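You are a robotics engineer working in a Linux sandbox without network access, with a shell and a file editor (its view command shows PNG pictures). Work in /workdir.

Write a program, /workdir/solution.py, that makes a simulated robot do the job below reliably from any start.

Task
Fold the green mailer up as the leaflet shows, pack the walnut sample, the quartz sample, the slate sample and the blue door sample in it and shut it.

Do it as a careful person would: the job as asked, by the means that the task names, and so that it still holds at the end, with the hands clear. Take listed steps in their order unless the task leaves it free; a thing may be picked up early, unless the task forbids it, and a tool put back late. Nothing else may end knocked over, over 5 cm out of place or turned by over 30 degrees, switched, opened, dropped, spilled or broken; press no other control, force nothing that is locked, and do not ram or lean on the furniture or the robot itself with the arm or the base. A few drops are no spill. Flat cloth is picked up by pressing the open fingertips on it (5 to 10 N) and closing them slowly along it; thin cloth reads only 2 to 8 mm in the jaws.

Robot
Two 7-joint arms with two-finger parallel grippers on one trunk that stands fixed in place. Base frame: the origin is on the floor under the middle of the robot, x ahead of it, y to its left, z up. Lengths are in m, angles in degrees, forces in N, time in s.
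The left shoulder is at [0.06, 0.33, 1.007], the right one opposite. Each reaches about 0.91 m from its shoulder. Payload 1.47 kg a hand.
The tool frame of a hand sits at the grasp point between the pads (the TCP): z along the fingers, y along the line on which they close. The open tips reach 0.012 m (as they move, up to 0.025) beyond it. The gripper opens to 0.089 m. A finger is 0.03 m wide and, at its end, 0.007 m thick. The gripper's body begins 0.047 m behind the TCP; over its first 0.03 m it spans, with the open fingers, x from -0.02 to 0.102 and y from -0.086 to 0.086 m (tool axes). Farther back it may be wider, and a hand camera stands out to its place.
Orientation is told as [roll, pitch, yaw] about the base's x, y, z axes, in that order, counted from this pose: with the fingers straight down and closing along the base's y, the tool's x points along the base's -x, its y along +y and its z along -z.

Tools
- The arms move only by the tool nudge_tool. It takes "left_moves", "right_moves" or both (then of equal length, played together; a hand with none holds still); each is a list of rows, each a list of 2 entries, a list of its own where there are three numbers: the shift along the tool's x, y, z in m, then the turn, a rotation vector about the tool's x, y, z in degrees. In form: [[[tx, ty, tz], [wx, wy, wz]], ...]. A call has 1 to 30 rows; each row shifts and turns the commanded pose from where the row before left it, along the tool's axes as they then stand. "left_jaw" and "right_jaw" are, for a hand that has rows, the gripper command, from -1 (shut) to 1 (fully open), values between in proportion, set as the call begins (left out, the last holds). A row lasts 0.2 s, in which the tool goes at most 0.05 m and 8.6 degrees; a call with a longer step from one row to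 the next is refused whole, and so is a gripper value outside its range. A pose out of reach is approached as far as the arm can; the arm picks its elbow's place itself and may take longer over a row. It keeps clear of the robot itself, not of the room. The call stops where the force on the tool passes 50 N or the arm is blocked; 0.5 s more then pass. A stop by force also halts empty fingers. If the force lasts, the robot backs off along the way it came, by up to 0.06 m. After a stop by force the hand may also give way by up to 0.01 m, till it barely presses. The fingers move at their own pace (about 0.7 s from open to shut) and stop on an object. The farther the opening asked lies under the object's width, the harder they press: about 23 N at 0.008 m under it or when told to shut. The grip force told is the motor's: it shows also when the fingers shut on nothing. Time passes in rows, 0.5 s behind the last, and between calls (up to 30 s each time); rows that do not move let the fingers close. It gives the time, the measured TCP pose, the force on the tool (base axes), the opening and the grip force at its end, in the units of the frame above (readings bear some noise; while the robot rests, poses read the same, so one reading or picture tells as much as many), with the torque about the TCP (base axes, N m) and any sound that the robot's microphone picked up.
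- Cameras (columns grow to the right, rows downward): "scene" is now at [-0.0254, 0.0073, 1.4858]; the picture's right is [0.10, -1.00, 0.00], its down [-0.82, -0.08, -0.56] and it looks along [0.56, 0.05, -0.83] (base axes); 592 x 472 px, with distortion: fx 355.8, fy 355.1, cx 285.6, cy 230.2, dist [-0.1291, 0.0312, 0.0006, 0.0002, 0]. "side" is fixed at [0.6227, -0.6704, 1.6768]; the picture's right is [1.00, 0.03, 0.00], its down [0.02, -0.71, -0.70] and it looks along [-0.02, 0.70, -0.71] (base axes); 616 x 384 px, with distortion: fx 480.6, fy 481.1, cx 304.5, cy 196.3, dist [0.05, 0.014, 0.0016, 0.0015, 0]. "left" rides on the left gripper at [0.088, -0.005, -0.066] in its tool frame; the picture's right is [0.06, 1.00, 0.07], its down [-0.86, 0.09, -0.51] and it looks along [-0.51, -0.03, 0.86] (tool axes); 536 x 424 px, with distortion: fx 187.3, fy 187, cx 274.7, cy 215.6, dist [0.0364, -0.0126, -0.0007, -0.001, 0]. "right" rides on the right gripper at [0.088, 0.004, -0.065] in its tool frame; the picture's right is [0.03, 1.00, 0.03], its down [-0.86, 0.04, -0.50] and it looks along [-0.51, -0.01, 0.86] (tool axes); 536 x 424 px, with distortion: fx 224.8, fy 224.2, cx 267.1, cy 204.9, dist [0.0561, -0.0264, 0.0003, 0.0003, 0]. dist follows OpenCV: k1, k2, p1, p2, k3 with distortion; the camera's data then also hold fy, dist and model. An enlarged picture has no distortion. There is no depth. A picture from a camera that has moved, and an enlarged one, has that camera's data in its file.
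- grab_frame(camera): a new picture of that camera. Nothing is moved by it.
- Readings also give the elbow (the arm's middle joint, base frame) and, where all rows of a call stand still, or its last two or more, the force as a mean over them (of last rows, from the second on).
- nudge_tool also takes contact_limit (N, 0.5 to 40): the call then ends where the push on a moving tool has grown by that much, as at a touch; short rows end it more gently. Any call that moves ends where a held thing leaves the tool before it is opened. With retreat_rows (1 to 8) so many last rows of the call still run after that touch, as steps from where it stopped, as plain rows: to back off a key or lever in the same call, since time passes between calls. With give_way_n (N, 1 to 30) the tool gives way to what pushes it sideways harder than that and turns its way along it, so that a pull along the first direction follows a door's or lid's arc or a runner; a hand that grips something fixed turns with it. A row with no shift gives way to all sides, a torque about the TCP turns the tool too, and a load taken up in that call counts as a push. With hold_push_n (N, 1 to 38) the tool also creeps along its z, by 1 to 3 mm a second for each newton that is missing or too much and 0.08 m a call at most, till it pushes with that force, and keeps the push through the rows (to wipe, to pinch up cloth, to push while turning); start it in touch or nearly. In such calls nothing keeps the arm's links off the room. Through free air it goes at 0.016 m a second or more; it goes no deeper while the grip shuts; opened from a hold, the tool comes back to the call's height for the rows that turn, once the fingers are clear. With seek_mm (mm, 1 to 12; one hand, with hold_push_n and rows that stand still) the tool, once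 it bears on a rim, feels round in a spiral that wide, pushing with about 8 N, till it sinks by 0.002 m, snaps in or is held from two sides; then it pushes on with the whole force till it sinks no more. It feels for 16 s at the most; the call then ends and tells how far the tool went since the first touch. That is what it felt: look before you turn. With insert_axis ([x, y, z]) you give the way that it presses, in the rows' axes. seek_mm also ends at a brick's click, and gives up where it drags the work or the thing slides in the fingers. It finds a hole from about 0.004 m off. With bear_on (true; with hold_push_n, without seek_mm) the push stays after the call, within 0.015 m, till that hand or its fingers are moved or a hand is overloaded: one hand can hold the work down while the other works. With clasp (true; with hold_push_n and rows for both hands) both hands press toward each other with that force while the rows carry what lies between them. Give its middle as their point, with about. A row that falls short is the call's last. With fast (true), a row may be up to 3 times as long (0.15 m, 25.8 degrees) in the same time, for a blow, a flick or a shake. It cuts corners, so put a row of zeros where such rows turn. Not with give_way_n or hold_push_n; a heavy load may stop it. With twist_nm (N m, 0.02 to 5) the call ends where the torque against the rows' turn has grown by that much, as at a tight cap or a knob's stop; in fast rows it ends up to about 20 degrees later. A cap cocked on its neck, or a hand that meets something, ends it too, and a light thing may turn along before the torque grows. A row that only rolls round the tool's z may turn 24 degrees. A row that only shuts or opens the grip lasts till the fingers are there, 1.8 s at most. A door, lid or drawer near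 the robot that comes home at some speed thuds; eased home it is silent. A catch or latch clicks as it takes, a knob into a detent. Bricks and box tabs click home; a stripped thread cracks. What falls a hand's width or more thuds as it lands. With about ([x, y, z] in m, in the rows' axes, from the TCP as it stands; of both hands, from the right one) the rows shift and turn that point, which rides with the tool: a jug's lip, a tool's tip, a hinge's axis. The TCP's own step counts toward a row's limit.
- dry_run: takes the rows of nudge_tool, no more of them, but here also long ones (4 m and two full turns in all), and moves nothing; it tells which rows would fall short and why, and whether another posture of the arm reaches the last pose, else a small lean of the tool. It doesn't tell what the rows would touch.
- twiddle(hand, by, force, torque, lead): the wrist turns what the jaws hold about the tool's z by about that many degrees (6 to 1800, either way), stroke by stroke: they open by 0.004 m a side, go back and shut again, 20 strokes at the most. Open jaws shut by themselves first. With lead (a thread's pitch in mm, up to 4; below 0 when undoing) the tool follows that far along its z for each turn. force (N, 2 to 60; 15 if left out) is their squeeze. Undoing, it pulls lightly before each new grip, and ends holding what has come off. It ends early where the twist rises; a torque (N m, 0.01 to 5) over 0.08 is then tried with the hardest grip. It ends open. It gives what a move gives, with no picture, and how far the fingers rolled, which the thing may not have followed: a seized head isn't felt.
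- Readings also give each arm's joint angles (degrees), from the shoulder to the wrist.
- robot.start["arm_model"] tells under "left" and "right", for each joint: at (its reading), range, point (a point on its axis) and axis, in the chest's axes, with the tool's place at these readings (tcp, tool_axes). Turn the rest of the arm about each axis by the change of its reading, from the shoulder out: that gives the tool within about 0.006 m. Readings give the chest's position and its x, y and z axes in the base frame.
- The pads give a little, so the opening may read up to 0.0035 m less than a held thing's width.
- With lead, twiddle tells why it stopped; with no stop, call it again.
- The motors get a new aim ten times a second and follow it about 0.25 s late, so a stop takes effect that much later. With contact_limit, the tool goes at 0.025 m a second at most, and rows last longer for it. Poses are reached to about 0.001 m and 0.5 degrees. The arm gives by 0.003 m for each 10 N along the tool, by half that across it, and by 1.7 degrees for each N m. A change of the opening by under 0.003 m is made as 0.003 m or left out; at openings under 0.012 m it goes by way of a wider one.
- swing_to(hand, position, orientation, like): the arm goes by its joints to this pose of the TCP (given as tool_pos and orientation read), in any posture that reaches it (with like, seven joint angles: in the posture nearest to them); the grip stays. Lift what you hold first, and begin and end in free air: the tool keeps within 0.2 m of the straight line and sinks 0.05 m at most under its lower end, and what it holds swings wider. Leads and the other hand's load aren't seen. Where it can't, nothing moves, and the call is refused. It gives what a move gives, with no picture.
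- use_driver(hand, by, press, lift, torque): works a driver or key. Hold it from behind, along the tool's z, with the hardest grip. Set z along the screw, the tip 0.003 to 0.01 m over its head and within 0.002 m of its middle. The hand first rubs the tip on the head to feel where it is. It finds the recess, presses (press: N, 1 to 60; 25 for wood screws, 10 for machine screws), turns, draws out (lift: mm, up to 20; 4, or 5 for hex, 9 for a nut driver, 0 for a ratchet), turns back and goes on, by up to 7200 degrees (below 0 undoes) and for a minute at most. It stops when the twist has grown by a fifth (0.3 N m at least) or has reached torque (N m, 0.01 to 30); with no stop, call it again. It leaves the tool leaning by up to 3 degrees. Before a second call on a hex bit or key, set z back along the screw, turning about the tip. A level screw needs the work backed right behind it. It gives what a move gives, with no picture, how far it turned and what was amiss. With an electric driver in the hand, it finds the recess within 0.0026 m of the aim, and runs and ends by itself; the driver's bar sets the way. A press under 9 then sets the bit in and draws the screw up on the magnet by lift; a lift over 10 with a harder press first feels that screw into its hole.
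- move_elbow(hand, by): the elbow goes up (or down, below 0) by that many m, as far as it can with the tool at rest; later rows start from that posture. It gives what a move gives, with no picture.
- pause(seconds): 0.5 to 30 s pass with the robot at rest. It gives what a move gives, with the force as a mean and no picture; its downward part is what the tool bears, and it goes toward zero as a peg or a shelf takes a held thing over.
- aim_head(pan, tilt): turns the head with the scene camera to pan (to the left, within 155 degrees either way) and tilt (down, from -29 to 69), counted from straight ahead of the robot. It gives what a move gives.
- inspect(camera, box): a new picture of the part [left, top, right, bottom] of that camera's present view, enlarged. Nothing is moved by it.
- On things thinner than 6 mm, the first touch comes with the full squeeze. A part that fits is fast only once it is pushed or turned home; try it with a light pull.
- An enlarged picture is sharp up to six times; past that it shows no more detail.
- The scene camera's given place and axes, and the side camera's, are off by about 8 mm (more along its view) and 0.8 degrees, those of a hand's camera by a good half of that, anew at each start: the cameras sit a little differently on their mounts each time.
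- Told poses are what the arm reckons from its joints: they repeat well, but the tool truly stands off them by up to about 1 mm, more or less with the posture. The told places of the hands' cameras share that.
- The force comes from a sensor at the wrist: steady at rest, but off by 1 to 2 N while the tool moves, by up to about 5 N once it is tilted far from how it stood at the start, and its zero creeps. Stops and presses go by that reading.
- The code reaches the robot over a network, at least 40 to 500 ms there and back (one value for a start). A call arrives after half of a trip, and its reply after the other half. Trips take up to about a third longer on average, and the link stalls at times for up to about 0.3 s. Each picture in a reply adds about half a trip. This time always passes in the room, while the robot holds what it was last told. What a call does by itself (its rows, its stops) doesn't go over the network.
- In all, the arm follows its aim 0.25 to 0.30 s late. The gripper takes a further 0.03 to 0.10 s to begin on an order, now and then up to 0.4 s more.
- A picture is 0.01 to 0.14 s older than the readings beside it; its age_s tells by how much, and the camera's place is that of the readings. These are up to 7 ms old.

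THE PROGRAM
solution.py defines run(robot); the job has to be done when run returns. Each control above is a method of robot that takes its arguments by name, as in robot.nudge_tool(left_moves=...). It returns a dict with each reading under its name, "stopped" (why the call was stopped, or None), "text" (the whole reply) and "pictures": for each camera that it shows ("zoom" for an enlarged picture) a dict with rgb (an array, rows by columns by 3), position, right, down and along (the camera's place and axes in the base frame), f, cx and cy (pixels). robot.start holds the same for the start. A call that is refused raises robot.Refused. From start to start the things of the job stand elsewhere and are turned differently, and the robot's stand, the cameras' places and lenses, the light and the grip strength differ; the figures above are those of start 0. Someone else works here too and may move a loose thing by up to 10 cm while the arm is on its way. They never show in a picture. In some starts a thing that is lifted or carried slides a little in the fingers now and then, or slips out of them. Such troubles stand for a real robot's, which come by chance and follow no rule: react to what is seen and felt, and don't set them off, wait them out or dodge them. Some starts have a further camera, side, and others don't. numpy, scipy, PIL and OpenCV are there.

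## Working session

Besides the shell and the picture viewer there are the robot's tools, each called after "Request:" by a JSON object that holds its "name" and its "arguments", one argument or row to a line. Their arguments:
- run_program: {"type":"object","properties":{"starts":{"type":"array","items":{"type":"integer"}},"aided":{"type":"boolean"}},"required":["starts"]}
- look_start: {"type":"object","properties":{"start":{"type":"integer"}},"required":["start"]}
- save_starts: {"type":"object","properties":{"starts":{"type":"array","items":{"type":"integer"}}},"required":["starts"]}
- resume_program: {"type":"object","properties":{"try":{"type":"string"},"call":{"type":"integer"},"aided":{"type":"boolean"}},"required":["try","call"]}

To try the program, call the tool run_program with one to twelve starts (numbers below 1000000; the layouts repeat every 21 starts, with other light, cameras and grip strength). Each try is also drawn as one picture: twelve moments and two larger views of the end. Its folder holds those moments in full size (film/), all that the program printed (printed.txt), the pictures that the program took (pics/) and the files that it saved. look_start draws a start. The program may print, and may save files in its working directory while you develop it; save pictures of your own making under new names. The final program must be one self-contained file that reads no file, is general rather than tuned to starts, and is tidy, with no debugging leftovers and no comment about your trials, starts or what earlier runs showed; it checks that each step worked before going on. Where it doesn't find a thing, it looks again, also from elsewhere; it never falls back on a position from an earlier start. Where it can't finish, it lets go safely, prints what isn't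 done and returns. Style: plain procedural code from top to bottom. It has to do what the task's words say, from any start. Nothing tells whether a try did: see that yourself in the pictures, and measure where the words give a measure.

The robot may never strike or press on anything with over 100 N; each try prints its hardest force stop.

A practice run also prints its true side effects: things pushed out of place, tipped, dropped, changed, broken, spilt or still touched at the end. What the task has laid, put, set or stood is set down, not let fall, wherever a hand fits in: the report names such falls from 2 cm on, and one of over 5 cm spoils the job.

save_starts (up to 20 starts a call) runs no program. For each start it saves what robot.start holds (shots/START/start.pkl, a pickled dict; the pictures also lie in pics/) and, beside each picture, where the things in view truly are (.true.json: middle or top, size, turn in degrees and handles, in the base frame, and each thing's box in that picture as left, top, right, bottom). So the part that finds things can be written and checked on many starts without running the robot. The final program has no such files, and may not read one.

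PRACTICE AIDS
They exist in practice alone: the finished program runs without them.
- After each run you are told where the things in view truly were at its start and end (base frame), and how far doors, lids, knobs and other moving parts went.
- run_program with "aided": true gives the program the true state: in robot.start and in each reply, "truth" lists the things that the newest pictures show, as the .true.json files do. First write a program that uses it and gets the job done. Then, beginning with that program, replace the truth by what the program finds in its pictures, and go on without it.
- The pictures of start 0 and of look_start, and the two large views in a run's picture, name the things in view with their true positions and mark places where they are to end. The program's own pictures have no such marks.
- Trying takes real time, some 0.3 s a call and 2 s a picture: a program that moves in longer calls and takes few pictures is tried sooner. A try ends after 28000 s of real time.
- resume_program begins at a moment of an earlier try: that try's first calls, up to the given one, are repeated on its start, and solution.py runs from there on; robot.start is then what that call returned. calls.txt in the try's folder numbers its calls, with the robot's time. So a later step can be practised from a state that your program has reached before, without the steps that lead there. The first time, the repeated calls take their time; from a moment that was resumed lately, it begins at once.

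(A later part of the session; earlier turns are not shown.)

Request:
{"name": "run_program", "arguments": {
  "starts": [3,13,18,0,1,5],
  "aided": true
}}

```text
start 3: the program ran to its end; ended at 324 s after 156 calls; force stops 0; side effects: none; picture: runs/051_start3/film.png
truly, at the start (base frame, m): green mailer middle [0.6, -0.101, 0.746], turned -63.0 degrees; walnut sample middle [0.882, 0.095, 0.752], turned 22.0 degrees; green mailer inside top [0.604, -0.1, 0.747], turned -63.0 degrees; quartz sample middle [0.753, 0.177, 0.752], turned -92.0 degrees; slate sample middle [0.443, -0.364, 0.752], turned -12.0 degrees; blue door sample middle [0.452, -0.493, 0.752], turned 38.0 degrees; green mailer right front ear middle [0.583, -0.242, 0.746], turned to -0.0 degrees (shut 90.0, open 0.0); green mailer left inner wall middle [0.514, 0.069, 0.746], turned to -0.0 degrees (shut 90.0, open 0.0); green mailer right inner wall middle [0.687, -0.272, 0.746], turned to -0.0 degrees (shut 90.0, open 0.0); green mailer right wall top middle [0.673, -0.244, 0.746], turned to -0.0 degrees (shut 90.0, open 0.0); green mailer left wall top middle [0.528, 0.041, 0.746], turned to -0.0 degrees (shut 90.0, open 0.0); green mailer right outer wall middle [0.658, -0.215, 0.746], turned to -0.0 degrees (shut 90.0, open 0.0); green mailer left outer wall middle [0.543, 0.012, 0.746], turned to -0.0 degrees (shut 90.0, open 0.0); green mailer left front ear middle [0.477, -0.033, 0.746], turned to -0.0 degrees (shut 90.0, open 0.0); green mailer front wall middle [0.529, -0.138, 0.746], turned to 0.0 degrees (shut 90.0, open 0.0); green mailer left back ear middle [0.618, 0.039, 0.746], turned to 0.0 degrees (shut 90.0, open 0.0)
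truly, at the end (base frame, m): green mailer middle [0.576, -0.042, 0.746], turned -90.0 degrees; walnut sample middle [0.68, 0.37, 0.752], turned 1.0 degrees; green mailer inside top [0.58, -0.042, 0.747], turned -90.0 degrees; quartz sample middle [0.733, 0.266, 0.752], turned -53.0 degrees; slate sample middle [0.443, -0.364, 0.752], turned -12.0 degrees; blue door sample middle [0.452, -0.493, 0.752], turned 38.0 degrees
truly, parts that move: green mailer right front ear turns from 90 (shut) to 0 (open) degrees: -0 at the start, -22.3 to 1.3 on the way, -8.5 at the end; green mailer left inner wall turns from 90 (shut) to 0 (open) degrees: -0 at the start, -0 to -0 on the way, -0 at the end; green mailer right inner wall turns from 90 (shut) to 0 (open) degrees: -0 at the start, -0 to -0 on the way, 0 at the end; green mailer right wall top turns from 90 (shut) to 0 (open) degrees: -0 at the start, -0 to -0 on the way, 0 at the end; green mailer left wall top turns from 90 (shut) to 0 (open) degrees: -0 at the start, -0 to -0 on the way, 0 at the end; green mailer right outer wall turns from 90 (shut) to 0 (open) degrees: -0 at the start, -0.2 to 0.1 on the way, 0 at the end; green mailer left outer wall turns from 90 (shut) to 0 (open) degrees: -0 at the start, -0 to 0.1 on the way, 0 at the end; green mailer left front ear turns from 90 (shut) to 0 (open) degrees: -0 at the start, -22.3 to -0 on the way, -8.5 at the end

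start 13: the program ran to its end; ended at 648 s after 297 calls; force stops 1, the hardest at 51 N; side effects: none; picture: runs/051_start13/film.png
truly, at the start (base frame, m): green mailer middle [0.575, 0.228, 0.736], turned 98.0 degrees; walnut sample middle [0.755, -0.049, 0.743], turned 48.0 degrees; green mailer inside top [0.571, 0.228, 0.738], turned 98.0 degrees; quartz sample middle [0.577, 0.503, 0.743], turned 12.0 degrees; slate sample middle [0.45, 0.521, 0.743], turned -23.0 degrees; blue door sample middle [0.827, 0.033, 0.743], turned 110.0 degrees; green mailer left lid wing middle [0.432, 0.099, 0.736], turned to 0.0 degrees (shut 90.0, open 0.0); green mailer left back ear middle [0.513, 0.101, 0.736], turned to 0.0 degrees (shut 90.0, open 0.0); green mailer left inner wall middle [0.602, 0.039, 0.736], turned to -0.0 degrees (shut 90.0, open 0.0); green mailer left wall top middle [0.597, 0.07, 0.736], turned to -0.0 degrees (shut 90.0, open 0.0); green mailer left outer wall middle [0.593, 0.102, 0.736], turned to -0.0 degrees (shut 90.0, open 0.0); green mailer right back ear middle [0.48, 0.333, 0.736], turned to 0.0 degrees (shut 90.0, open 0.0); green mailer right inner wall middle [0.547, 0.418, 0.736], turned to -0.0 degrees (shut 90.0, open 0.0); green mailer lid middle [0.417, 0.206, 0.736], turned to -0.0 degrees (shut 90.0, open 0.0); green mailer right wall top middle [0.552, 0.387, 0.736], turned to -0.0 degrees (shut 90.0, open 0.0); green mailer right outer wall middle [0.556, 0.355, 0.736], turned to -0.0 degrees (shut 90.0, open 0.0)
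truly, at the end (base frame, m): green mailer middle [0.577, 0.025, 0.736], turned -90.0 degrees; walnut sample middle [0.732, -0.264, 0.743], turned 48.0 degrees; green mailer inside top [0.581, 0.025, 0.738], turned -90.0 degrees; quartz sample middle [0.577, 0.503, 0.743], turned 12.0 degrees; slate sample middle [0.45, 0.521, 0.743], turned -23.0 degrees; blue door sample middle [0.722, 0.38, 0.743], turned 150.0 degrees; green mailer left inner wall middle [0.577, 0.216, 0.738], turned to 0.4 degrees (shut 90.0, open 0.0); green mailer right wall top middle [0.577, -0.117, 0.778], turned to 38.6 degrees (shut 90.0, open 0.0); green mailer right inner wall middle [0.577, -0.094, 0.797], turned to 67.6 degrees (shut 90.0, open 0.0); green mailer left wall top middle [0.577, 0.185, 0.737], turned to 0.9 degrees (shut 90.0, open 0.0); green mailer left lid wing middle [0.625, 0.124, 0.846], turned to 56.0 degrees (shut 90.0, open 0.0); green mailer right lid wing middle [0.642, -0.083, 0.844], turned to 1.2 degrees (shut 90.0, open 0.0); green mailer right outer wall middle [0.577, -0.095, 0.756], turned to 41.9 degrees (shut 90.0, open 0.0); green mailer left outer wall middle [0.577, 0.152, 0.737], turned to 0.8 degrees (shut 90.0, open 0.0); green mailer left front ear middle [0.545, 0.122, 0.766], turned to 85.1 degrees (shut 90.0, open 0.0); green mailer right front ear middle [0.546, -0.07, 0.766], turned to 89.0 degrees (shut 90.0, open 0.0)
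truly, parts that move: green mailer left lid wing turns from 90 (shut) to 0 (open) degrees: 0 at the start, 0 to 92.5 on the way, 56 at the end; green mailer left back ear turns from 90 (shut) to 0 (open) degrees: 0 at the start, -19.4 to 143.2 on the way, 79.1 at the end; green mailer left inner wall turns from 90 (shut) to 0 (open) degrees: -0 at the start, -0 to 0.4 on the way, 0.4 at the end; green mailer left wall top turns from 90 (shut) to 0 (open) degrees: -0 at the start, -0 to 1.1 on the way, 0.9 at the end; green mailer left outer wall turns from 90 (shut) to 0 (open) degrees: -0 at the start, -0 to 7.9 on the way, 0.8 at the end; green mailer right back ear turns from 90 (shut) to 0 (open) degrees: 0 at the start, -19.4 to 141.5 on the way, 100 at the end; green mailer right inner wall turns from 90 (shut) to 0 (open) degrees: -0 at the start, -0 to 115.3 on the way, 67.6 at the end; green mailer lid turns from 90 (shut) to 0 (open) degrees: -0 at the start, -0.1 to 11.8 on the way, 1 at the end

start 18: the program ran to its end; ended at 605 s after 280 calls; force stops 0; side effects: none; picture: runs/051_start18/film.png
truly, at the start (base frame, m): green mailer middle [0.494, 0.154, 0.746], turned 154.0 degrees; walnut sample middle [0.803, -0.185, 0.753], turned -122.0 degrees; green mailer inside top [0.492, 0.15, 0.748], turned 154.0 degrees; quartz sample middle [0.549, -0.275, 0.753], turned -91.0 degrees; slate sample middle [0.398, 0.38, 0.753], turned -65.0 degrees; blue door sample middle [0.59, 0.38, 0.753], turned 71.0 degrees; green mailer right front ear middle [0.422, 0.276, 0.746], turned to -0.0 degrees (shut 90.0, open 0.0); green mailer right outer wall middle [0.379, 0.209, 0.746], turned to -0.0 degrees (shut 90.0, open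 0.0); green mailer right wall top middle [0.35, 0.223, 0.746], turned to -0.0 degrees (shut 90.0, open 0.0); green mailer front wall middle [0.528, 0.226, 0.746], turned to 0.0 degrees (shut 90.0, open 0.0); green mailer right inner wall middle [0.321, 0.236, 0.746], turned to -0.0 degrees (shut 90.0, open 0.0); green mailer tuck flap middle [0.393, -0.058, 0.746], turned to -0.0 degrees (shut 90.0, open 0.0); green mailer left lid wing middle [0.523, -0.037, 0.746], turned to 0.0 degrees (shut 90.0, open 0.0); green mailer right back ear middle [0.354, 0.133, 0.746], turned to 0.0 degrees (shut 90.0, open 0.0); green mailer lid middle [0.425, 0.01, 0.746], turned to -0.0 degrees (shut 90.0, open 0.0); green mailer back wall middle [0.459, 0.081, 0.746], turned to -0.0 degrees (shut 90.0, open 0.0)
truly, at the end (base frame, m): green mailer middle [0.532, 0.007, 0.746], turned -89.0 degrees; walnut sample middle [0.729, -0.258, 0.753], turned -123.0 degrees; green mailer inside top [0.536, 0.007, 0.748], turned -89.0 degrees; quartz sample middle [0.619, -0.311, 0.753], turned -90.0 degrees; slate sample middle [0.398, 0.38, 0.753], turned -65.0 degrees; blue door sample middle [0.624, 0.364, 0.753], turned 72.0 degrees; green mailer right inner wall middle [0.534, -0.136, 0.795], turned to 64.9 degrees (shut 90.0, open 0.0); green mailer left inner wall middle [0.53, 0.198, 0.748], turned to 0.3 degrees (shut 90.0, open 0.0); green mailer right wall top middle [0.534, -0.148, 0.768], turned to 35.5 degrees (shut 90.0, open 0.0); green mailer right lid wing middle [0.6, -0.1, 0.854], turned to 1.2 degrees (shut 90.0, open 0.0); green mailer left lid wing middle [0.594, 0.116, 0.854], turned to 7.2 degrees (shut 90.0, open 0.0); green mailer left wall top middle [0.53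, 0.167, 0.747], turned to 1.0 degrees (shut 90.0, open 0.0); green mailer right outer wall middle [0.534, -0.119, 0.756], turned to 18.7 degrees (shut 90.0, open 0.0); green mailer right front ear middle [0.5, -0.097, 0.775], turned to 66.8 degrees (shut 90.0, open 0.0); green mailer left outer wall middle [0.531, 0.134, 0.747], turned to 0.6 degrees (shut 90.0, open 0.0); green mailer left front ear middle [0.499, 0.105, 0.776], turned to 81.2 degrees (shut 90.0, open 0.0)
truly, parts that move: green mailer right front ear turns from 90 (shut) to 0 (open) degrees: -0 at the start, -31.6 to 145 on the way, 66.8 at the end; green mailer right outer wall turns from 90 (shut) to 0 (open) degrees: -0 at the start, -0 to 90.2 on the way, 18.7 at the end; green mailer right wall top turns from 90 (shut) to 0 (open) degrees: -0 at the start, -0 to 65.2 on the way, 35.5 at the end; green mailer front wall turns from 90 (shut) to 0 (open) degrees: 0 at the start, -2.9 to 147.9 on the way, 85.4 at the end; green mailer right inner wall turns from 90 (shut) to 0 (open) degrees: -0 at the start, -0.1 to 115 on the way, 64.9 at the end; green mailer tuck flap turns from 90 (shut) to 0 (open) degrees: -0 at the start, -0 to 1.7 on the way, 1.2 at the end; green mailer left lid wing turns from 90 (shut) to 0 (open) degrees: 0 at the start, 0 to 19 on the way, 7.2 at the end; green mailer right back ear turns from 90 (shut) to 0 (open) degrees: 0 at the start, -19.1 to 139.8 on the way, 77.3 at the end

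start 0: the program ran to its end; ended at 498 s after 227 calls; force stops 0; side effects: none; picture: runs/051_start0/film.png
truly, at the start (base frame, m): green mailer middle [0.51, 0.157, 0.746], turned -84.0 degrees; walnut sample middle [0.625, 0.413, 0.752], turned -129.0 degrees; green mailer inside top [0.514, 0.157, 0.747], turned -84.0 degrees; quartz sample middle [0.732, -0.159, 0.752], turned -62.0 degrees; slate sample middle [0.794, -0.055, 0.752], turned 124.0 degrees; blue door sample middle [0.599, 0.499, 0.752], turned 50.0 degrees; green mailer left inner wall middle [0.491, 0.347, 0.746], turned to 0.0 degrees (shut 90.0, open 0.0); green mailer left wall top middle [0.494, 0.316, 0.746], turned to -0.0 degrees (shut 90.0, open 0.0); green mailer left outer wall middle [0.497, 0.284, 0.746], turned to -0.0 degrees (shut 90.0, open 0.0); green mailer left back ear middle [0.577, 0.281, 0.746], turned to 0.0 degrees (shut 90.0, open 0.0); green mailer left front ear middle [0.42, 0.266, 0.746], turned to -0.0 degrees (shut 90.0, open 0.0); green mailer left lid wing middle [0.658, 0.28, 0.746], turned to 0.0 degrees (shut 90.0, open 0.0); green mailer back wall middle [0.59, 0.165, 0.746], turned to -0.0 degrees (shut 90.0, open 0.0); green mailer front wall middle [0.43, 0.149, 0.746], turned to -0.0 degrees (shut 90.0, open 0.0); green mailer lid middle [0.669, 0.173, 0.746], turned to -0.0 degrees (shut 90.0, open 0.0)
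truly, at the end (base frame, m): green mailer middle [0.571, 0.03, 0.746], turned -91.0 degrees; walnut sample middle [0.672, 0.39, 0.752], turned -129.0 degrees; green mailer inside top [0.575, 0.03, 0.747], turned -91.0 degrees; quartz sample middle [0.734, -0.27, 0.752], turned -17.0 degrees; slate sample middle [0.686, -0.366, 0.752], turned 123.0 degrees; blue door sample middle [0.599, 0.499, 0.752], turned 50.0 degrees; green mailer right inner wall middle [0.568, -0.162, 0.746], turned to -0.0 degrees (shut 90.0, open 0.0); green mailer left inner wall middle [0.574, 0.221, 0.746], turned to 0.2 degrees (shut 90.0, open 0.0); green mailer right wall top middle [0.569, -0.13, 0.746], turned to 0.3 degrees (shut 90.0, open 0.0); green mailer left wall top middle [0.573, 0.19, 0.746], turned to 0.3 degrees (shut 90.0, open 0.0); green mailer left lid wing middle [0.641, 0.136, 0.852], turned to 9.7 degrees (shut 90.0, open 0.0); green mailer right lid wing middle [0.642, -0.079, 0.852], turned to 0.1 degrees (shut 90.0, open 0.0); green mailer right front ear middle [0.511, -0.087, 0.773], turned to -10.5 degrees (shut 90.0, open 0.0); green mailer right outer wall middle [0.569, -0.098, 0.746], turned to 0.0 degrees (shut 90.0, open 0.0); green mailer left outer wall middle [0.573, 0.157, 0.746], turned to 0.1 degrees (shut 90.0, open 0.0); green mailer left front ear middle [0.54, 0.128, 0.775], turned to 82.9 degrees (shut 90.0, open 0.0)
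truly, parts that move: green mailer left inner wall turns from 90 (shut) to 0 (open) degrees: 0 at the start, 0 to 0.3 on the way, 0.2 at the end; green mailer left wall top turns from 90 (shut) to 0 (open) degrees: -0 at the start, -0 to 0.3 on the way, 0.3 at the end; green mailer left outer wall turns from 90 (shut) to 0 (open) degrees: -0 at the start, -0.1 to 0.2 on the way, 0.1 at the end; green mailer left back ear turns from 90 (shut) to 0 (open) degrees: 0 at the start, -19 to 139.3 on the way, 77.4 at the end; green mailer left front ear turns from 90 (shut) to 0 (open) degrees: -0 at the start, -25.8 to 143.6 on the way, 82.9 at the end; green mailer left lid wing turns from 90 (shut) to 0 (open) degrees: 0 at the start, 0 to 21.1 on the way, 9.7 at the end; green mailer back wall turns from 90 (shut) to 0 (open) degrees: -0 at the start, -0.5 to 144.9 on the way, 78.7 at the end; green mailer front wall turns from 90 (shut) to 0 (open) degrees: -0 at the start, -3.3 to 145.7 on the way, 84.3 at the end

start 1: the program ran to its end; ended at 736 s after 310 calls; force stops 1, the hardest at 60 N; side effects: none; picture: runs/051_start1/film.png
truly, at the start (base frame, m): green mailer middle [0.645, 0.284, 0.745], turned 23.0 degrees; walnut sample middle [0.662, -0.016, 0.751], turned -150.0 degrees; green mailer inside top [0.644, 0.288, 0.746], turned 23.0 degrees; quartz sample middle [0.433, 0.505, 0.751], turned 84.0 degrees; slate sample middle [0.681, 0.618, 0.751], turned 174.0 degrees; blue door sample middle [0.773, -0.107, 0.751], turned 28.0 degrees; green mailer left lid wing middle [0.483, 0.389, 0.745], turned to 0.0 degrees (shut 90.0, open 0.0); green mailer tuck flap middle [0.553, 0.5, 0.745], turned to -0.0 degrees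 (shut 90.0, open 0.0); green mailer lid middle [0.583, 0.431, 0.745], turned to -0.0 degrees (shut 90.0, open 0.0); green mailer left back ear middle [0.506, 0.311, 0.745], turned to 0.0 degrees (shut 90.0, open 0.0); green mailer back wall middle [0.614, 0.359, 0.745], turned to -0.0 degrees (shut 90.0, open 0.0); green mailer right lid wing middle [0.682, 0.474, 0.745], turned to 0.0 degrees (shut 90.0, open 0.0); green mailer left outer wall middle [0.528, 0.234, 0.745], turned to -0.0 degrees (shut 90.0, open 0.0); green mailer left wall top middle [0.498, 0.222, 0.745], turned to -0.0 degrees (shut 90.0, open 0.0); green mailer left inner wall middle [0.469, 0.209, 0.745], turned to -0.0 degrees (shut 90.0, open 0.0); green mailer right back ear middle [0.722, 0.403, 0.745], turned to 0.0 degrees (shut 90.0, open 0.0)
truly, at the end (base frame, m): green mailer middle [0.587, 0.002, 0.745], turned -96.0 degrees; walnut sample middle [0.659, -0.359, 0.751], turned -150.0 degrees; green mailer inside top [0.591, 0.001, 0.746], turned -96.0 degrees; quartz sample middle [0.433, 0.505, 0.751], turned 84.0 degrees; slate sample middle [0.681, 0.618, 0.751], turned 174.0 degrees; blue door sample middle [0.728, -0.251, 0.751], turned 27.0 degrees
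truly, parts that move: green mailer left lid wing turns from 90 (shut) to 0 (open) degrees: 0 at the start, -0.1 to 147.9 on the way, 82.9 at the end; green mailer tuck flap turns from 90 (shut) to 0 (open) degrees: -0 at the start, -0 to 1.1 on the way, 1 at the end; green mailer lid turns from 90 (shut) to 0 (open) degrees: -0 at the start, -0.1 to 12.2 on the way, 1 at the end; green mailer left back ear turns from 90 (shut) to 0 (open) degrees: 0 at the start, -22.9 to 126 on the way, 89.4 at the end; green mailer back wall turns from 90 (shut) to 0 (open) degrees: -0 at the start, -0.9 to 146.4 on the way, 89.4 at the end; green mailer right lid wing turns from 90 (shut) to 0 (open) degrees: 0 at the start, 0 to 5 on the way, 1.2 at the end; green mailer left outer wall turns from 90 (shut) to 0 (open) degrees: -0 at the start, -0 to 90.5 on the way, 89.5 at the end; green mailer left wall top turns from 90 (shut) to 0 (open) degrees: -0 at the start, -0 to 98.9 on the way, 84.6 at the end

start 5: the program ran to its end; ended at 665 s after 282 calls; force stops 1, the hardest at 56 N; side effects: none; picture: runs/051_start5/film.png
truly, at the start (base frame, m): green mailer middle [0.598, 0.201, 0.747], turned -143.0 degrees; walnut sample middle [0.385, 0.305, 0.753], turned 106.0 degrees; green mailer inside top [0.6, 0.198, 0.748], turned -143.0 degrees; quartz sample middle [0.757, -0.251, 0.753], turned 136.0 degrees; slate sample middle [0.612, 0.496, 0.753], turned 42.0 degrees; blue door sample middle [0.562, -0.102, 0.753], turned 151.0 degrees; green mailer right front ear middle [0.457, 0.192, 0.747], turned to -0.0 degrees (shut 90.0, open 0.0); green mailer front wall middle [0.549, 0.265, 0.747], turned to 0.0 degrees (shut 90.0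, open 0.0); green mailer right outer wall middle [0.497, 0.123, 0.747], turned to -0.0 degrees (shut 90.0, open 0.0); green mailer right wall top middle [0.471, 0.104, 0.747], turned to -0.0 degrees (shut 90.0, open 0.0); green mailer left front ear middle [0.643, 0.335, 0.747], turned to -0.0 degrees (shut 90.0, open 0.0); green mailer right inner wall middle [0.446, 0.084, 0.747], turned to -0.0 degrees (shut 90.0, open 0.0); green mailer right back ear middle [0.553, 0.067, 0.747], turned to 0.0 degrees (shut 90.0, open 0.0); green mailer right lid wing middle [0.609, 0.008, 0.747], turned to 0.0 degrees (shut 90.0, open 0.0); green mailer left outer wall middle [0.699, 0.278, 0.747], turned to -0.0 degrees (shut 90.0, open 0.0); green mailer back wall middle [0.647, 0.137, 0.747], turned to -0.0 degrees (shut 90.0, open 0.0)
truly, at the end (base frame, m): green mailer middle [0.533, -0.055, 0.747], turned -91.0 degrees; walnut sample middle [0.385, 0.305, 0.753], turned 106.0 degrees; green mailer inside top [0.537, -0.055, 0.748], turned -91.0 degrees; quartz sample middle [0.757, -0.251, 0.753], turned 136.0 degrees; slate sample middle [0.612, 0.496, 0.753], turned 42.0 degrees; blue door sample middle [0.612, -0.305, 0.753], turned 150.0 degrees; green mailer right wall top middle [0.529, -0.197, 0.789], turned to 37.5 degrees (shut 90.0, open 0.0); green mailer right inner wall middle [0.53, -0.174, 0.807], turned to 68.8 degrees (shut 90.0, open 0.0)
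truly, parts that move: green mailer right front ear turns from 90 (shut) to 0 (open) degrees: -0 at the start, -28 to 146.3 on the way, 81.6 at the end; green mailer front wall turns from 90 (shut) to 0 (open) degrees: 0 at the start, -2.9 to 147.1 on the way, 85.2 at the end; green mailer right outer wall turns from 90 (shut) to 0 (open) degrees: -0 at the start, -0 to 90.8 on the way, 41.6 at the end; green mailer right wall top turns from 90 (shut) to 0 (open) degrees: -0 at the start, -0 to 69 on the way, 37.5 at the end; green mailer left front ear turns from 90 (shut) to 0 (open) degrees: -0 at the start, -28 to 156.6 on the way, 92.4 at the end; green mailer right inner wall turns from 90 (shut) to 0 (open) degrees: -0 at the start, -0 to 117.3 on the way, 68.8 at the end; green mailer right back ear turns from 90 (shut) to 0 (open) degrees: 0 at the start, -19.5 to 140.7 on the way, 78 at the end; green mailer right lid wing turns from 90 (shut) to 0 (open) degrees: 0 at the start, 0 to 11.8 on the way, 11.2 at the end
```

```bash
cd /workdir; ./sm 051; ./lg 051_start3 "raise the" 210
```

```text
##### 051_start0
park park park park rbwall@127 ffwall@145 mmotabl@160 fbwall@169 flears@185 flears@201 flears@214 
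   <run_path>.Unfinished: could not fold the left ears
##### 051_start1
park park rbwall@106 ffwall@124 mmotabl@139 fbwall@148 flears@164 flears@180 flears@193 frears@206 lrside@222 click llside@246 click llside@267 llside@289 
   [300 nudge_tool] stopped in row 7 (left hand): the force on the tool passed its limit at 60 N (the readings are from after the stop)
   HINDERED stopped in row 7 (left hand): the force on the tool passed its limit at 60 N (the readings are from after the stop)
   <run_path>.Unfinished: could not lock the left side
##### 051_start13
park park rbwall@106 ffwall@124 mmotabl@139 fbwall@148 flears@164 flears@180 flears@193 frears@206 lrside@222 lrside@245 
   [256 nudge_tool] stopped in row 6 (right hand): the force on the tool passed its limit at 51 N (the readings are from after the stop)
   HINDERED stopped in row 6 (right hand): the force on the tool passed its limit at 51 N (the readings are from after the stop)
 lrside@266 
   <run_path>.Unfinished: could not lock the right side
##### 051_start18
park park park rbwall@123 ffwall@141 mmotabl@156 fbwall@165 flears@181 frears@197 lrside@213 lrside@237 lrside@257 
   <run_path>.Unfinished: could not lock the right side
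##### 051_start3
park park rbwall@87 ffwall@105 mmotabl@120 fbwall@129 
   [130 nudge_tool] left hand out of reach, approached as far as the arm can: row 25 (row 25: the arm is stretched; short by 0.003 m and 1.0 degrees)
   HINDERED a pose is out of reach
   [132 nudge_tool] left hand out of reach, approached as far as the arm can: row 8 (row 8: the arm is stretched; short by 0.01 m and 0.0 degrees)
 fbwall@138 
   [139 nudge_tool] left hand out of reach, approached as far as the arm can: row 27 (row 27: the arm is stretched; short by 0.004 m and 2.0 degrees)
   HINDERED a pose is out of reach
   [141 nudge_tool] left hand out of reach, approached as far as the arm can: row 8 (row 8: the arm is stretched; short by 0.01 m and 0.0 degrees)
 fbwall@147 
   [148 nudge_tool] left hand out of reach, approached as far as the arm can: row 27 (row 27: the arm is stretched; short by 0.004 m and 2.0 degrees)
   HINDERED a pose is out of reach
   <run_path>.Unfinished: could not fold the back wall
##### 051_start5
park rbwall@88 ffwall@106 mmotabl@121 fbwall@130 flears@146 frears@162 lrside@178 lrside@202 llside@221 llside@244 llside@264 
   [272 nudge_tool] stopped in row 5 (left hand): the force on the tool passed its limit at 56 N (the readings are from after the stop)
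   HINDERED stopped in row 5 (left hand): the force on the tool passed its limit at 56 N (the readings are from after the stop)
   <run_path>.Unfinished: could not lock the left side
runs/051_start3
== raise the back wall 87 156.7
#90 seesaw l -119.2,225.2,17.1 e 0.8,-0.8,-0.1 F -0.1,-0.5,0.0 r 29.4,-107.9,-7.8 e -0.6,0.1,0.0 F -0.3,-0.5,2.0 F=-2 |-0.4,-4.4,18.1,0.5 tilt 18
   q left -15,87,55,43,7,64,-101
   q right 32,18,7,133,-4,29,-133
#92 over l -64.0,230.5,16.9 e -0.0,-0.5,-0.3 F 0.1,-0.6,-0.6 r -17.3,-6.0,18.6 e -0.3,-0.0,-0.4 F -0.1,-0.0,0.7 |6.7,-3.5,12.1,-3.6 tilt 14
#98 hold r -17.4,-4.8,9.7 e -2.6,2.8,13.7 F 3.4,-2.0,22.6 B=12 Lwg=21 lid=6 |7.0,-1.2,0.1,-3.4
   q right 50,25,-13,126,-64,17,-76
#100 B l -70.1,-4.7,171.1 e -6.1,2.4,-1.3 F -8.9,2.0,-2.3 r -17.4,-4.7,9.7 e -2.6,2.9,13.7 F 3.8,-1.8,22.8 B=108 Lwg=8 lid=8 |7.5,-1.2,0.1,-3.6
   q left -59,50,80,126,22,34,-101
#105 locate 0.96 507,-39,744 -99.2 B:56 lid:-2 |0.1,0.5,0.1,0.2
== fold the front wall 105 206.1
#112 hold l 15.7,17.3,8.8 e 3.0,6.6,14.0 F 1.0,0.9,20.0 B=54 |1.5,2.5,0.1,0.7
   q left 13,36,23,109,21,28,94
#113 below l 15.7,17.3,8.7 e 3.0,6.6,13.9 F 0.9,0.2,21.1 r 30.4,-114.9,-40.8 e 0.4,0.0,-0.2 F -0.3,-0.0,0.4 B=54 |1.5,2.5,0.1,0.7
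   q right -84,-29,137,146,13,4,119
#114 F75 l 15.6,17.4,8.7 e 3.0,6.7,13.9 F 0.5,0.1,22.0 r 30.0,-78.3,36.3 e 0.0,-1.9,-0.1 F 0.4,-4.5,1.3 B=54 F=71 |1.5,2.5,0.1,0.7
#116 F150 l 15.6,17.4,8.7 e 3.0,6.7,13.9 F 0.6,0.5,21.5 r 28.2,-16.9,29.7 e -1.8,-0.5,4.8 F -0.4,-4.5,9.4 B=54 F=144 Lfe=-22 Rfe=-22 |1.5,2.5,0.1,0.7
   q right -110,-18,145,135,46,18,95
#120 locate 0.96 507,-39,744 -98.9 F:83 B:55 Lfe=-8 Lwg=8 Rfe=-8 |0.3,0.0,0.1,0.1
== move the mailer onto the table 120 240.2
#123 pinch r 29.4,-52.1,35.7 e -0.6,-0.7,0.7 F -0.3,0.1,0.2 w2.6 B=52 F=90 Lfe=-8 Rfe=-8 |0.3,0.0,0.1,0.0
#129 locate 0.96 575,-42,744 -90.2 F:84 B:52 Lfe=-8 Rfe=-8 |0.3,0.4,0.1,0.5
== fold the back wall 129 254.8
   [130 nudge_tool] left hand out of reach, approached as far as the arm can: row 25 (row 25: the arm is stretched; short by 0.003 m and 1.0 degrees)
HINDERED a pose is out of reach
   [132 nudge_tool] left hand out of reach, approached as far as the arm can: row 8 (row 8: the arm is stretched; short by 0.01 m and 0.0 degrees)
#138 locate 0.96 575,-42,744 -90.2 B:50 |0.3,0.7,0.1,0.2
== fold the back wall 138 278.2
   [139 nudge_tool] left hand out of reach, approached as far as the arm can: row 27 (row 27: the arm is stretched; short by 0.004 m and 2.0 degrees)
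HINDERED a pose is out of reach
   [141 nudge_tool] left hand out of reach, approached as far as the arm can: row 8 (row 8: the arm is stretched; short by 0.01 m and 0.0 degrees)
#147 locate 0.96 575,-42,744 -90.2 B:50 |0.4,0.6,0.1,0.2
== fold the back wall 147 301.6
   [148 nudge_tool] left hand out of reach, approached as far as the arm can: row 27 (row 27: the arm is stretched; short by 0.004 m and 2.0 degrees)
HINDERED a pose is out of reach
#156 locate 0.96 575,-42,744 -90.2 B:50 |0.3,0.6,0.1,0.2
Traceback (most recent call last):
  File "solution.py", line 1582, in run
    work(*step)
    ~~~~^^^^^^^
  File "solution.py", line 1554, in work
    raise Unfinished("could not " + what)
<run_path>.Unfinished: could not fold the back wall
```

```bash
cd /workdir && ./lg 051_start0 "raise the" 200 | grep -v "^   q\|~~~\|File\|raise Unf\|work(" ; ./lg 051_start18 "fold the back" 230 | grep -v "^   q\|~~~\|File\|raise Unf\|work("
```

```text
runs/051_start0
== raise the back wall 127 240.7
#130 seesaw l -120.2,226.3,17.5 e -0.2,0.3,0.3 F 0.2,-0.2,0.1 r 29.5,-107.8,-7.6 e -0.5,0.2,1.6 F 0.2,0.7,1.9 F=-2 |1.3,-2.9,15.9,0.5 tilt 15
#132 over l -64.4,231.4,17.4 e -0.4,0.4,0.2 F 0.5,-0.2,0.0 r -17.0,-5.5,19.6 e 0.0,0.5,0.6 F -0.0,0.5,-0.1 |4.6,0.9,12.9,-1.8 tilt 14
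#138 hold r -16.9,-5.0,10.2 e -3.2,3.2,13.1 F 2.6,-3.0,21.2 B=13 Lwg=21 lid=7 |4.8,2.8,0.9,-2.1
#140 B l -64.7,-7.1,172.1 e -0.7,-0.0,-0.2 F 0.2,0.5,0.7 r -16.9,-4.8,10.2 e -3.2,3.3,13.1 F 2.2,-2.7,21.3 B=109 Lwg=7 lid=8 |4.8,2.8,0.9,-2.1
#145 locate 0.94 496,23,744 -82.8 B:55 lid:0 |1.0,0.2,0.9,0.1
== fold the front wall 145 294.1
#152 hold l 15.0,15.8,8.8 e 3.9,5.5,13.0 F 1.1,-0.7,21.7 B=56 |1.6,1.0,0.9,0.1
#153 below l 15.0,15.8,8.8 e 3.9,5.5,13.0 F 1.1,-0.6,22.0 r 29.2,-116.1,-40.2 e -0.8,-1.2,0.4 F -0.3,0.3,-0.1 B=56 |1.6,1.0,0.9,0.1
#154 F75 l 15.0,15.9,8.8 e 3.9,5.6,13.0 F 1.0,-0.7,21.8 r 29.9,-78.8,36.6 e -0.1,-2.4,0.1 F 0.8,-4.0,0.6 B=56 F=72 |1.6,1.0,0.9,0.1
#156 F150 l 14.9,16.1,8.8 e 3.9,5.7,13.0 F 1.3,-0.4,21.2 r 28.5,-17.5,29.8 e -1.5,-1.0,4.8 F 0.2,-6.0,8.5 B=56 F=146 Lfe=-26 Rfe=-26 |1.6,1.0,0.9,0.1
#160 locate 0.94 496,24,744 -82.8 F:84 B:56 Lfe=-10 Lwg=7 Rfe=-10 |0.9,-0.3,0.9,0.1
== move the mailer onto the table 160 329.0
#163 pinch r 30.2,-51.7,35.5 e 0.2,-0.3,0.5 F -0.6,0.4,0.4 w2.8 B=54 F=89 Lfe=-10 Rfe=-10 |0.6,-0.6,0.9,0.3 tilt 1
#169 locate 0.95 575,34,744 -89.8 F:84 B:56 Lfe=-10 Lwg=7 Rfe=-10 |1.0,-0.4,0.9,0.1
== fold the back wall 169 345.8
#176 hold r 124.6,-12.6,11.2 e -2.3,5.4,13.0 F -0.6,0.3,20.9 B=54 F=84 Lwg=7 Rfe=-10 |0.9,-0.0,0.9,-0.1
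#178 B146 l -63.8,-85.5,116.8 e 0.2,1.0,-0.3 F 0.1,-0.4,1.6 r 124.6,-12.6,11.1 e -2.3,5.4,12.9 F -0.4,-0.8,22.9 Lfe=-10 Lwg=7 lid=11 Rbe=-2 Rfe=-10 |0.8,0.3,0.9,-0.2
#180 B150 l 20.0,20.7,31.7 e 0.0,4.4,6.8 F -1.8,1.5,12.1 r 124.6,-12.6,11.1 e -2.3,5.4,12.9 F -0.4,-0.5,22.4 B=145 F=84 Lbe=-19 Rbe=-19 Rfe=-10 |0.9,-0.0,0.9,-0.1
#185 locate 0.93 573,33,744 -90.1 F:84 B:83 lid:3 Lfe=-10 Lwg=7 Rfe=-10 |1.1,0.3,0.9,0.1
== fold the left ears 185 392.6
#188 pinch r 46.1,-52.6,35.5 e 1.1,-1.2,0.5 F 0.0,-0.1,-0.1 w2.8 B=82 F=90 Lfe=-10 Rbe=-6 Rfe=-10 |2.0,-1.4,0.9,0.0
#191 left back ear l -77.2,23.4,12.7 e -0.4,-0.2,-0.3 F -0.5,-0.5,0.3 r 45.1,-50.0,35.1 e 0.1,1.4,7.1 F 1.3,-2.4,10.8 w3.2 B=83 F=90 Lbe=139 Lfe=-11 Lwg=10 Rfe=-10 |1.5,1.5,0.9,-0.4
#194 left front ear l -79.0,-20.5,10.5 e -0.5,0.1,-0.4 F -0.6,0.1,0.4 r 44.8,-49.6,34.7 e -0.2,1.8,6.7 F 1.0,-1.0,9.2 w3.2 B=81 F=90 Lbe=78 Lfe=144 Lwg=10 Rfe=-10 |1.5,2.1,0.9,-0.4
#201 locate 0.92 572,32,744 -90.3 F:84 B:80 lid:2 Lbe:78 Lfe:-4 Lfe=80 Lwg=10 Rfe=-10 |1.0,-0.0,0.9,0.3
== fold the left ears 201 435.7
#204 pinch r 45.7,-52.3,35.8 e 0.7,-0.9,0.8 F -0.3,-0.4,0.2 w2.8 B=79 F=90 Lfe=80 Rbe=-6 Rfe=-10 |1.7,-0.8,0.9,-0.3
#207 left front ear l -78.5,-20.5,10.2 e -0.0,0.1,-0.7 F -0.3,0.5,-0.1 r 45.2,-51.4,35.1 e 0.2,-0.0,7.1 F 2.1,-3.1,11.6 w3.2 B=79 F=90 Lbe=78 Lfe=142 Lwg=10 Rfe=-10 |0.8,-0.3,0.9,-0.2
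#214 locate 0.94 572,31,744 -90.7 F:84 B:79 lid:0 Lbe:78 Lfe:-4 Lfe=82 Lwg=10 Rfe=-10 |1.1,-0.3,0.9,0.2
== fold the left ears 214 466.4
#217 pinch r 45.3,-52.5,35.8 e 0.3,-1.1,0.8 F 0.1,0.2,0.3 w2.8 B=79 F=90 Lfe=82 Rbe=-6 Rfe=-10 |1.6,-1.3,0.9,-0.2
#220 left front ear l -78.7,-20.8,10.2 e -0.2,-0.2,-0.7 F -0.4,0.2,0.3 r 44.4,-50.8,35.4 e -0.6,0.6,7.4 F 1.9,-3.0,11.0 w3.2 B=79 F=91 Lbe=77 Lfe=142 Lwg=10 Rfe=-10 |0.8,-0.1,0.9,-0.1
#227 locate 0.94 571,31,744 -90.9 F:84 B:79 lid:1 Lbe:78 Lfe:-4 Lfe=83 Lwg=10 Rfe=-10 |1.1,-0.2,0.9,0.3
Traceback (most recent call last):
<run_path>.Unfinished: could not fold the left ears

runs/051_start18
== fold the back wall 165 319.9
#172 hold r 124.8,-12.9,10.2 e -1.4,5.6,11.5 F -1.3,-0.3,21.1 B=53 F=85 Lwg=5 Rfe=-14 |0.1,-1.3,-0.5,0.1
#174 B146 l -65.3,-86.2,118.0 e -1.3,0.3,0.9 F -0.7,0.1,0.7 r 124.8,-12.9,10.2 e -1.4,5.6,11.5 F -1.3,-0.1,21.2 Lfe=-14 Lwg=5 lid=12 Rfe=-14 |0.3,-0.9,-0.5,-0.3
#176 B150 l 19.2,19.9,32.1 e -0.8,3.6,7.2 F -2.2,0.8,11.8 r 124.8,-12.9,10.2 e -1.4,5.6,11.5 F -1.3,0.1,20.8 B=145 F=85 Lbe=-19 Rbe=-19 Rfe=-14 |0.1,-1.3,-0.5,0.1
#181 locate 0.92 528,-0,745 -90.0 F:85 B:83 lid:2 Lfe=-14 Lwg=5 Rfe=-14 |-0.0,-1.5,-0.5,-0.0
== fold the left ears 181 364.4
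#184 pinch r 44.7,-52.2,36.1 e -0.3,-0.8,1.1 F -0.3,0.2,0.4 w2.9 B=82 F=90 Lfe=-14 Rbe=-6 Rfe=-14 |-0.1,-0.8,-0.5,0.1
#187 left back ear l -76.3,22.6,12.5 e 0.6,-0.9,-0.5 F -0.7,-1.3,0.2 r 46.1,-50.1,35.2 e 1.1,1.3,7.2 F 3.1,-2.6,11.4 w3.2 B=83 F=90 Lbe=138 Lfe=-14 Lwg=7 Rfe=-14 |2.2,1.1,-0.5,-0.3
#190 left front ear l -77.6,-20.8,10.4 e 0.9,-0.1,-0.6 F -0.9,0.2,0.7 r 45.3,-49.3,34.5 e 0.3,2.1,6.5 F 1.5,-0.7,9.5 w3.2 B=80 F=90 Lbe=78 Lfe=146 Lwg=7 Rfe=-14 |1.6,2.1,-0.5,-0.4
#197 locate 0.95 529,-1,745 -89.9 F:85 B:82 lid:-2 Lbe:79 Lfe:83 Lfe=81 Lwg=7 Rfe=-14 |0.3,-1.5,-0.5,0.2
== fold the right ears 197 402.0
#200 pinch l -43.9,-52.1,35.2 e 1.1,-0.7,0.2 F -0.0,-0.8,0.2 w2.9 B=79 F=90 Lbe=78 Lfe=81 Lwg=7 Rfe=-14 |0.1,-1.5,-0.5,-0.0
#203 right back ear l -43.9,-51.0,34.7 e 1.1,0.4,6.7 F -2.6,-3.7,12.4 w3.2 r 77.3,22.4,13.8 e 0.4,-1.2,0.9 F 0.5,-0.4,0.5 B=80 F=90 Lbe=78 Lfe=81 Rbe=140 Rfe=-14 |-0.3,-0.2,-0.5,0.2
#206 right front ear l -43.3,-50.5,33.8 e 1.7,0.9,5.8 F -1.8,-2.3,10.9 w3.2 r 79.1,-21.3,11.8 e 0.6,-0.7,0.8 F 0.5,0.4,0.0 B=79 F=90 Lbe=78 Lfe=81 Rbe=77 Rfe=145 |-0.5,1.0,-0.5,0.5
#213 locate 0.98 529,1,745 -89.9 F:86 B:82 lid:-3 Rbe:77 Rfe:82 Lfe=81 Lwg=7 Rfe=81 |0.2,-1.2,-0.5,0.2
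== lock the right side 213 443.7
#216 pinch l -43.8,-51.9,35.5 e 1.2,-0.5,0.5 F -0.6,-0.8,0.0 w2.9 B=78 F=90 Lbe=78 Lfe=81 Lwg=7 Rfe=81 |-0.1,-1.0,-0.5,0.0
#220 straight B=84 F=90 Lbe=78 Lfe=81 Lwg=7 Rfe=81 |0.6,-0.1,-0.5,-0.2
#222 under l -50.8,-52.1,43.9 e 0.3,-0.7,1.1 F -0.2,-1.3,0.9 w2.9 r 206.0,-10.1,14.5 e -1.0,-0.1,0.4 F -0.1,0.1,0.0 B=83 F=90 Lbe=78 Lfe=81 Lwg=7 Lout=8 |-2.4,-1.0,15.5,-0.1 tilt 9
#224 lift l -43.4,-50.7,34.4 e 1.6,0.7,8.4 F -1.7,-4.4,14.1 w3.2 r 70.0,-20.0,66.0 e -1.0,-0.0,2.0 F -0.8,0.8,2.4 F=90 Lbe=78 Lfe=81 Rbe=90 Rfe=90 Rin=25 Rout=90 Rtop=62 |-0.5,-0.2,-0.5,0.1
#225 top l -43.2,-50.5,34.1 e 1.8,0.9,8.1 F -1.2,-4.1,13.6 w3.2 r 67.6,-19.8,47.9 e -2.4,0.2,1.9 F -2.4,0.9,3.3 F=90 Lbe=78 Lfe=81 Rbe=89 Rfe=89 Rin=81 Rout=88 Rtop=64 |0.1,0.0,-0.5,-0.0
#227 push l -43.9,-50.2,34.7 e 9.1,1.2,8.7 F 9.5,-1.0,11.5 w3.2 r 76.5,-22.9,18.8 e -9.6,-2.9,-0.4 F -13.0,-0.8,-3.9 B=81 F=90 Lbe=78 Lfe=81 Rbe=90 Rfe=90 Rin=115 Rout=90 Rtop=65 |1.4,0.3,2.5,-1.3 tilt 2
#230 touch r 95.3,-10.1,63.7 e 0.0,0.0,0.0 F -0.3,-0.3,0.9 F=89 Lbe=78 Lfe=81 Rbe=78 Rfe=83 Rin=83 Rout=33 Rtop=41 |0.6,1.5,-0.5,-0.4
#231 press r 89.4,-9.1,61.7 e -5.9,1.0,18.0 F -1.3,-11.3,30.2 F=89 Lbe=78 Lfe=81 Rbe=95 Rfe=83 Rin=83 Rout=38 Rtop=41 |0.6,1.7,-0.5,-0.4
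#237 locate 0.76 531,3,745 -89.4 B:85 lid:-5 Router:23 Lfe=81 Lwg=7 Rfe=81 Rin=66 Rout=40 Rtop=36 |0.1,-1.9,-0.5,-0.0
== lock the right side 237 501.9
#240 pinch l -45.1,-50.8,35.2 e -0.1,0.6,0.2 F -0.7,-0.9,0.5 w2.9 B=80 F=89 Lbe=78 Lfe=81 Lwg=7 Rfe=84 |-1.1,0.5,0.5,0.3 tilt 1
#243 under l -51.6,-50.7,43.0 e -0.5,0.7,0.2 F -0.5,-1.0,0.4 w2.9 r 207.0,-9.7,12.8 e -0.0,0.3,-1.3 F -0.2,0.1,0.0 B=80 F=89 Lbe=78 Lfe=81 Lout=8 Rfe=84 Rin=65 Rout=40 Rtop=36 |-3.4,0.6,15.5,0.2 tilt 9
#245 lift l -44.4,-49.2,33.7 e 0.6,2.2,7.7 F -1.7,-4.2,14.3 w3.2 r 71.8,-19.9,64.1 e 0.8,0.1,0.1 F 0.1,-0.0,0.2 F=90 Lbe=78 Lfe=81 Rbe=77 Rfe=85 Rin=65 Rout=40 Rtop=36 |-0.6,1.5,-0.5,0.2
#246 top l -44.3,-49.2,33.2 e 0.7,2.2,7.2 F -1.3,-3.1,12.6 w3.2 r 69.8,-20.1,46.2 e -0.2,-0.1,0.2 F -0.1,-0.2,0.2 F=90 Lbe=78 Lfe=81 Rbe=77 Rfe=85 Rin=65 Rout=40 Rtop=36 |-0.6,1.7,-0.5,0.2
#248 push l -48.5,-48.8,32.3 e 4.5,2.6,6.3 F 5.0,-0.5,8.9 w3.2 r 85.0,-19.9,18.8 e -1.0,0.1,-0.4 F -2.6,-0.2,-0.7 F=89 Lbe=78 Lfe=81 Rbe=77 Rfe=67 Rin=65 Rout=10 Rtop=36 |-4.1,2.0,-0.5,-0.6
#257 locate 0.84 532,6,745 -89.1 B:85 lid:-6 Router:17 Lfe=81 Lwg=7 Rfe=68 Rin=65 Rout=21 Rtop=36 |0.5,-1.7,-0.5,-0.0
== lock the right side 257 549.1
#260 pinch l -45.3,-51.1,35.5 e -0.3,0.3,0.5 F -0.6,-0.9,0.6 w3.2 B=79 F=89 Lbe=78 Lfe=81 Lwg=7 Rfe=67 |-0.1,0.0,0.5,0.0 tilt 1
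#264 straight B=84 F=90 Lbe=78 Lfe=81 Lwg=7 Rfe=67 |0.2,0.9,-0.5,-0.2
#266 under l -51.6,-51.2,43.2 e -0.5,0.2,0.4 F -1.3,-0.9,0.7 w3.2 r 206.6,-8.9,12.5 e -0.4,1.1,-1.6 F -0.2,0.0,0.1 B=83 F=89 Lbe=78 Lfe=81 Lout=8 Rfe=68 Rin=65 Rout=11 Rtop=36 |-2.6,-0.4,15.5,0.2 tilt 8
#268 lift l -44.7,-50.0,33.1 e 0.3,1.4,7.1 F -1.7,-3.8,12.8 w3.2 r 71.2,-18.7,63.4 e 0.2,1.3,-0.6 F 0.3,-0.3,0.0 F=90 Lbe=78 Lfe=81 Rbe=77 Rfe=68 Rin=65 Rout=8 |-0.1,1.0,-0.5,0.0
#269 top l -44.5,-49.8,32.3 e 0.5,1.6,6.3 F -1.4,-3.0,11.9 w3.2 r 70.1,-18.8,45.5 e 0.1,1.2,-0.5 F -0.1,-0.5,0.0 F=90 Lbe=78 Lfe=81 Rbe=77 Rfe=68 Rin=65 Rout=8 Rtop=36 |-0.1,1.0,-0.5,0.0
#271 push l -49.8,-49.2,32.0 e 3.2,2.2,6.0 F 3.4,-1.0,10.3 w3.2 r 85.0,-18.9,18.5 e -1.0,1.1,-0.7 F -2.2,0.1,0.9 F=90 Lbe=78 Lfe=81 Rbe=77 Rfe=66 Rin=65 Rout=9 Rtop=36 |-4.8,1.8,-0.5,-0.3
#280 locate 0.84 534,7,745 -89.1 B:86 lid:-5 Router:14 Lfe=81 Lwg=7 Rfe=67 Rin=65 Rout=19 Rtop=36 |0.4,-1.6,-0.5,-0.0
Traceback (most recent call last):
<run_path>.Unfinished: could not lock the right side
```

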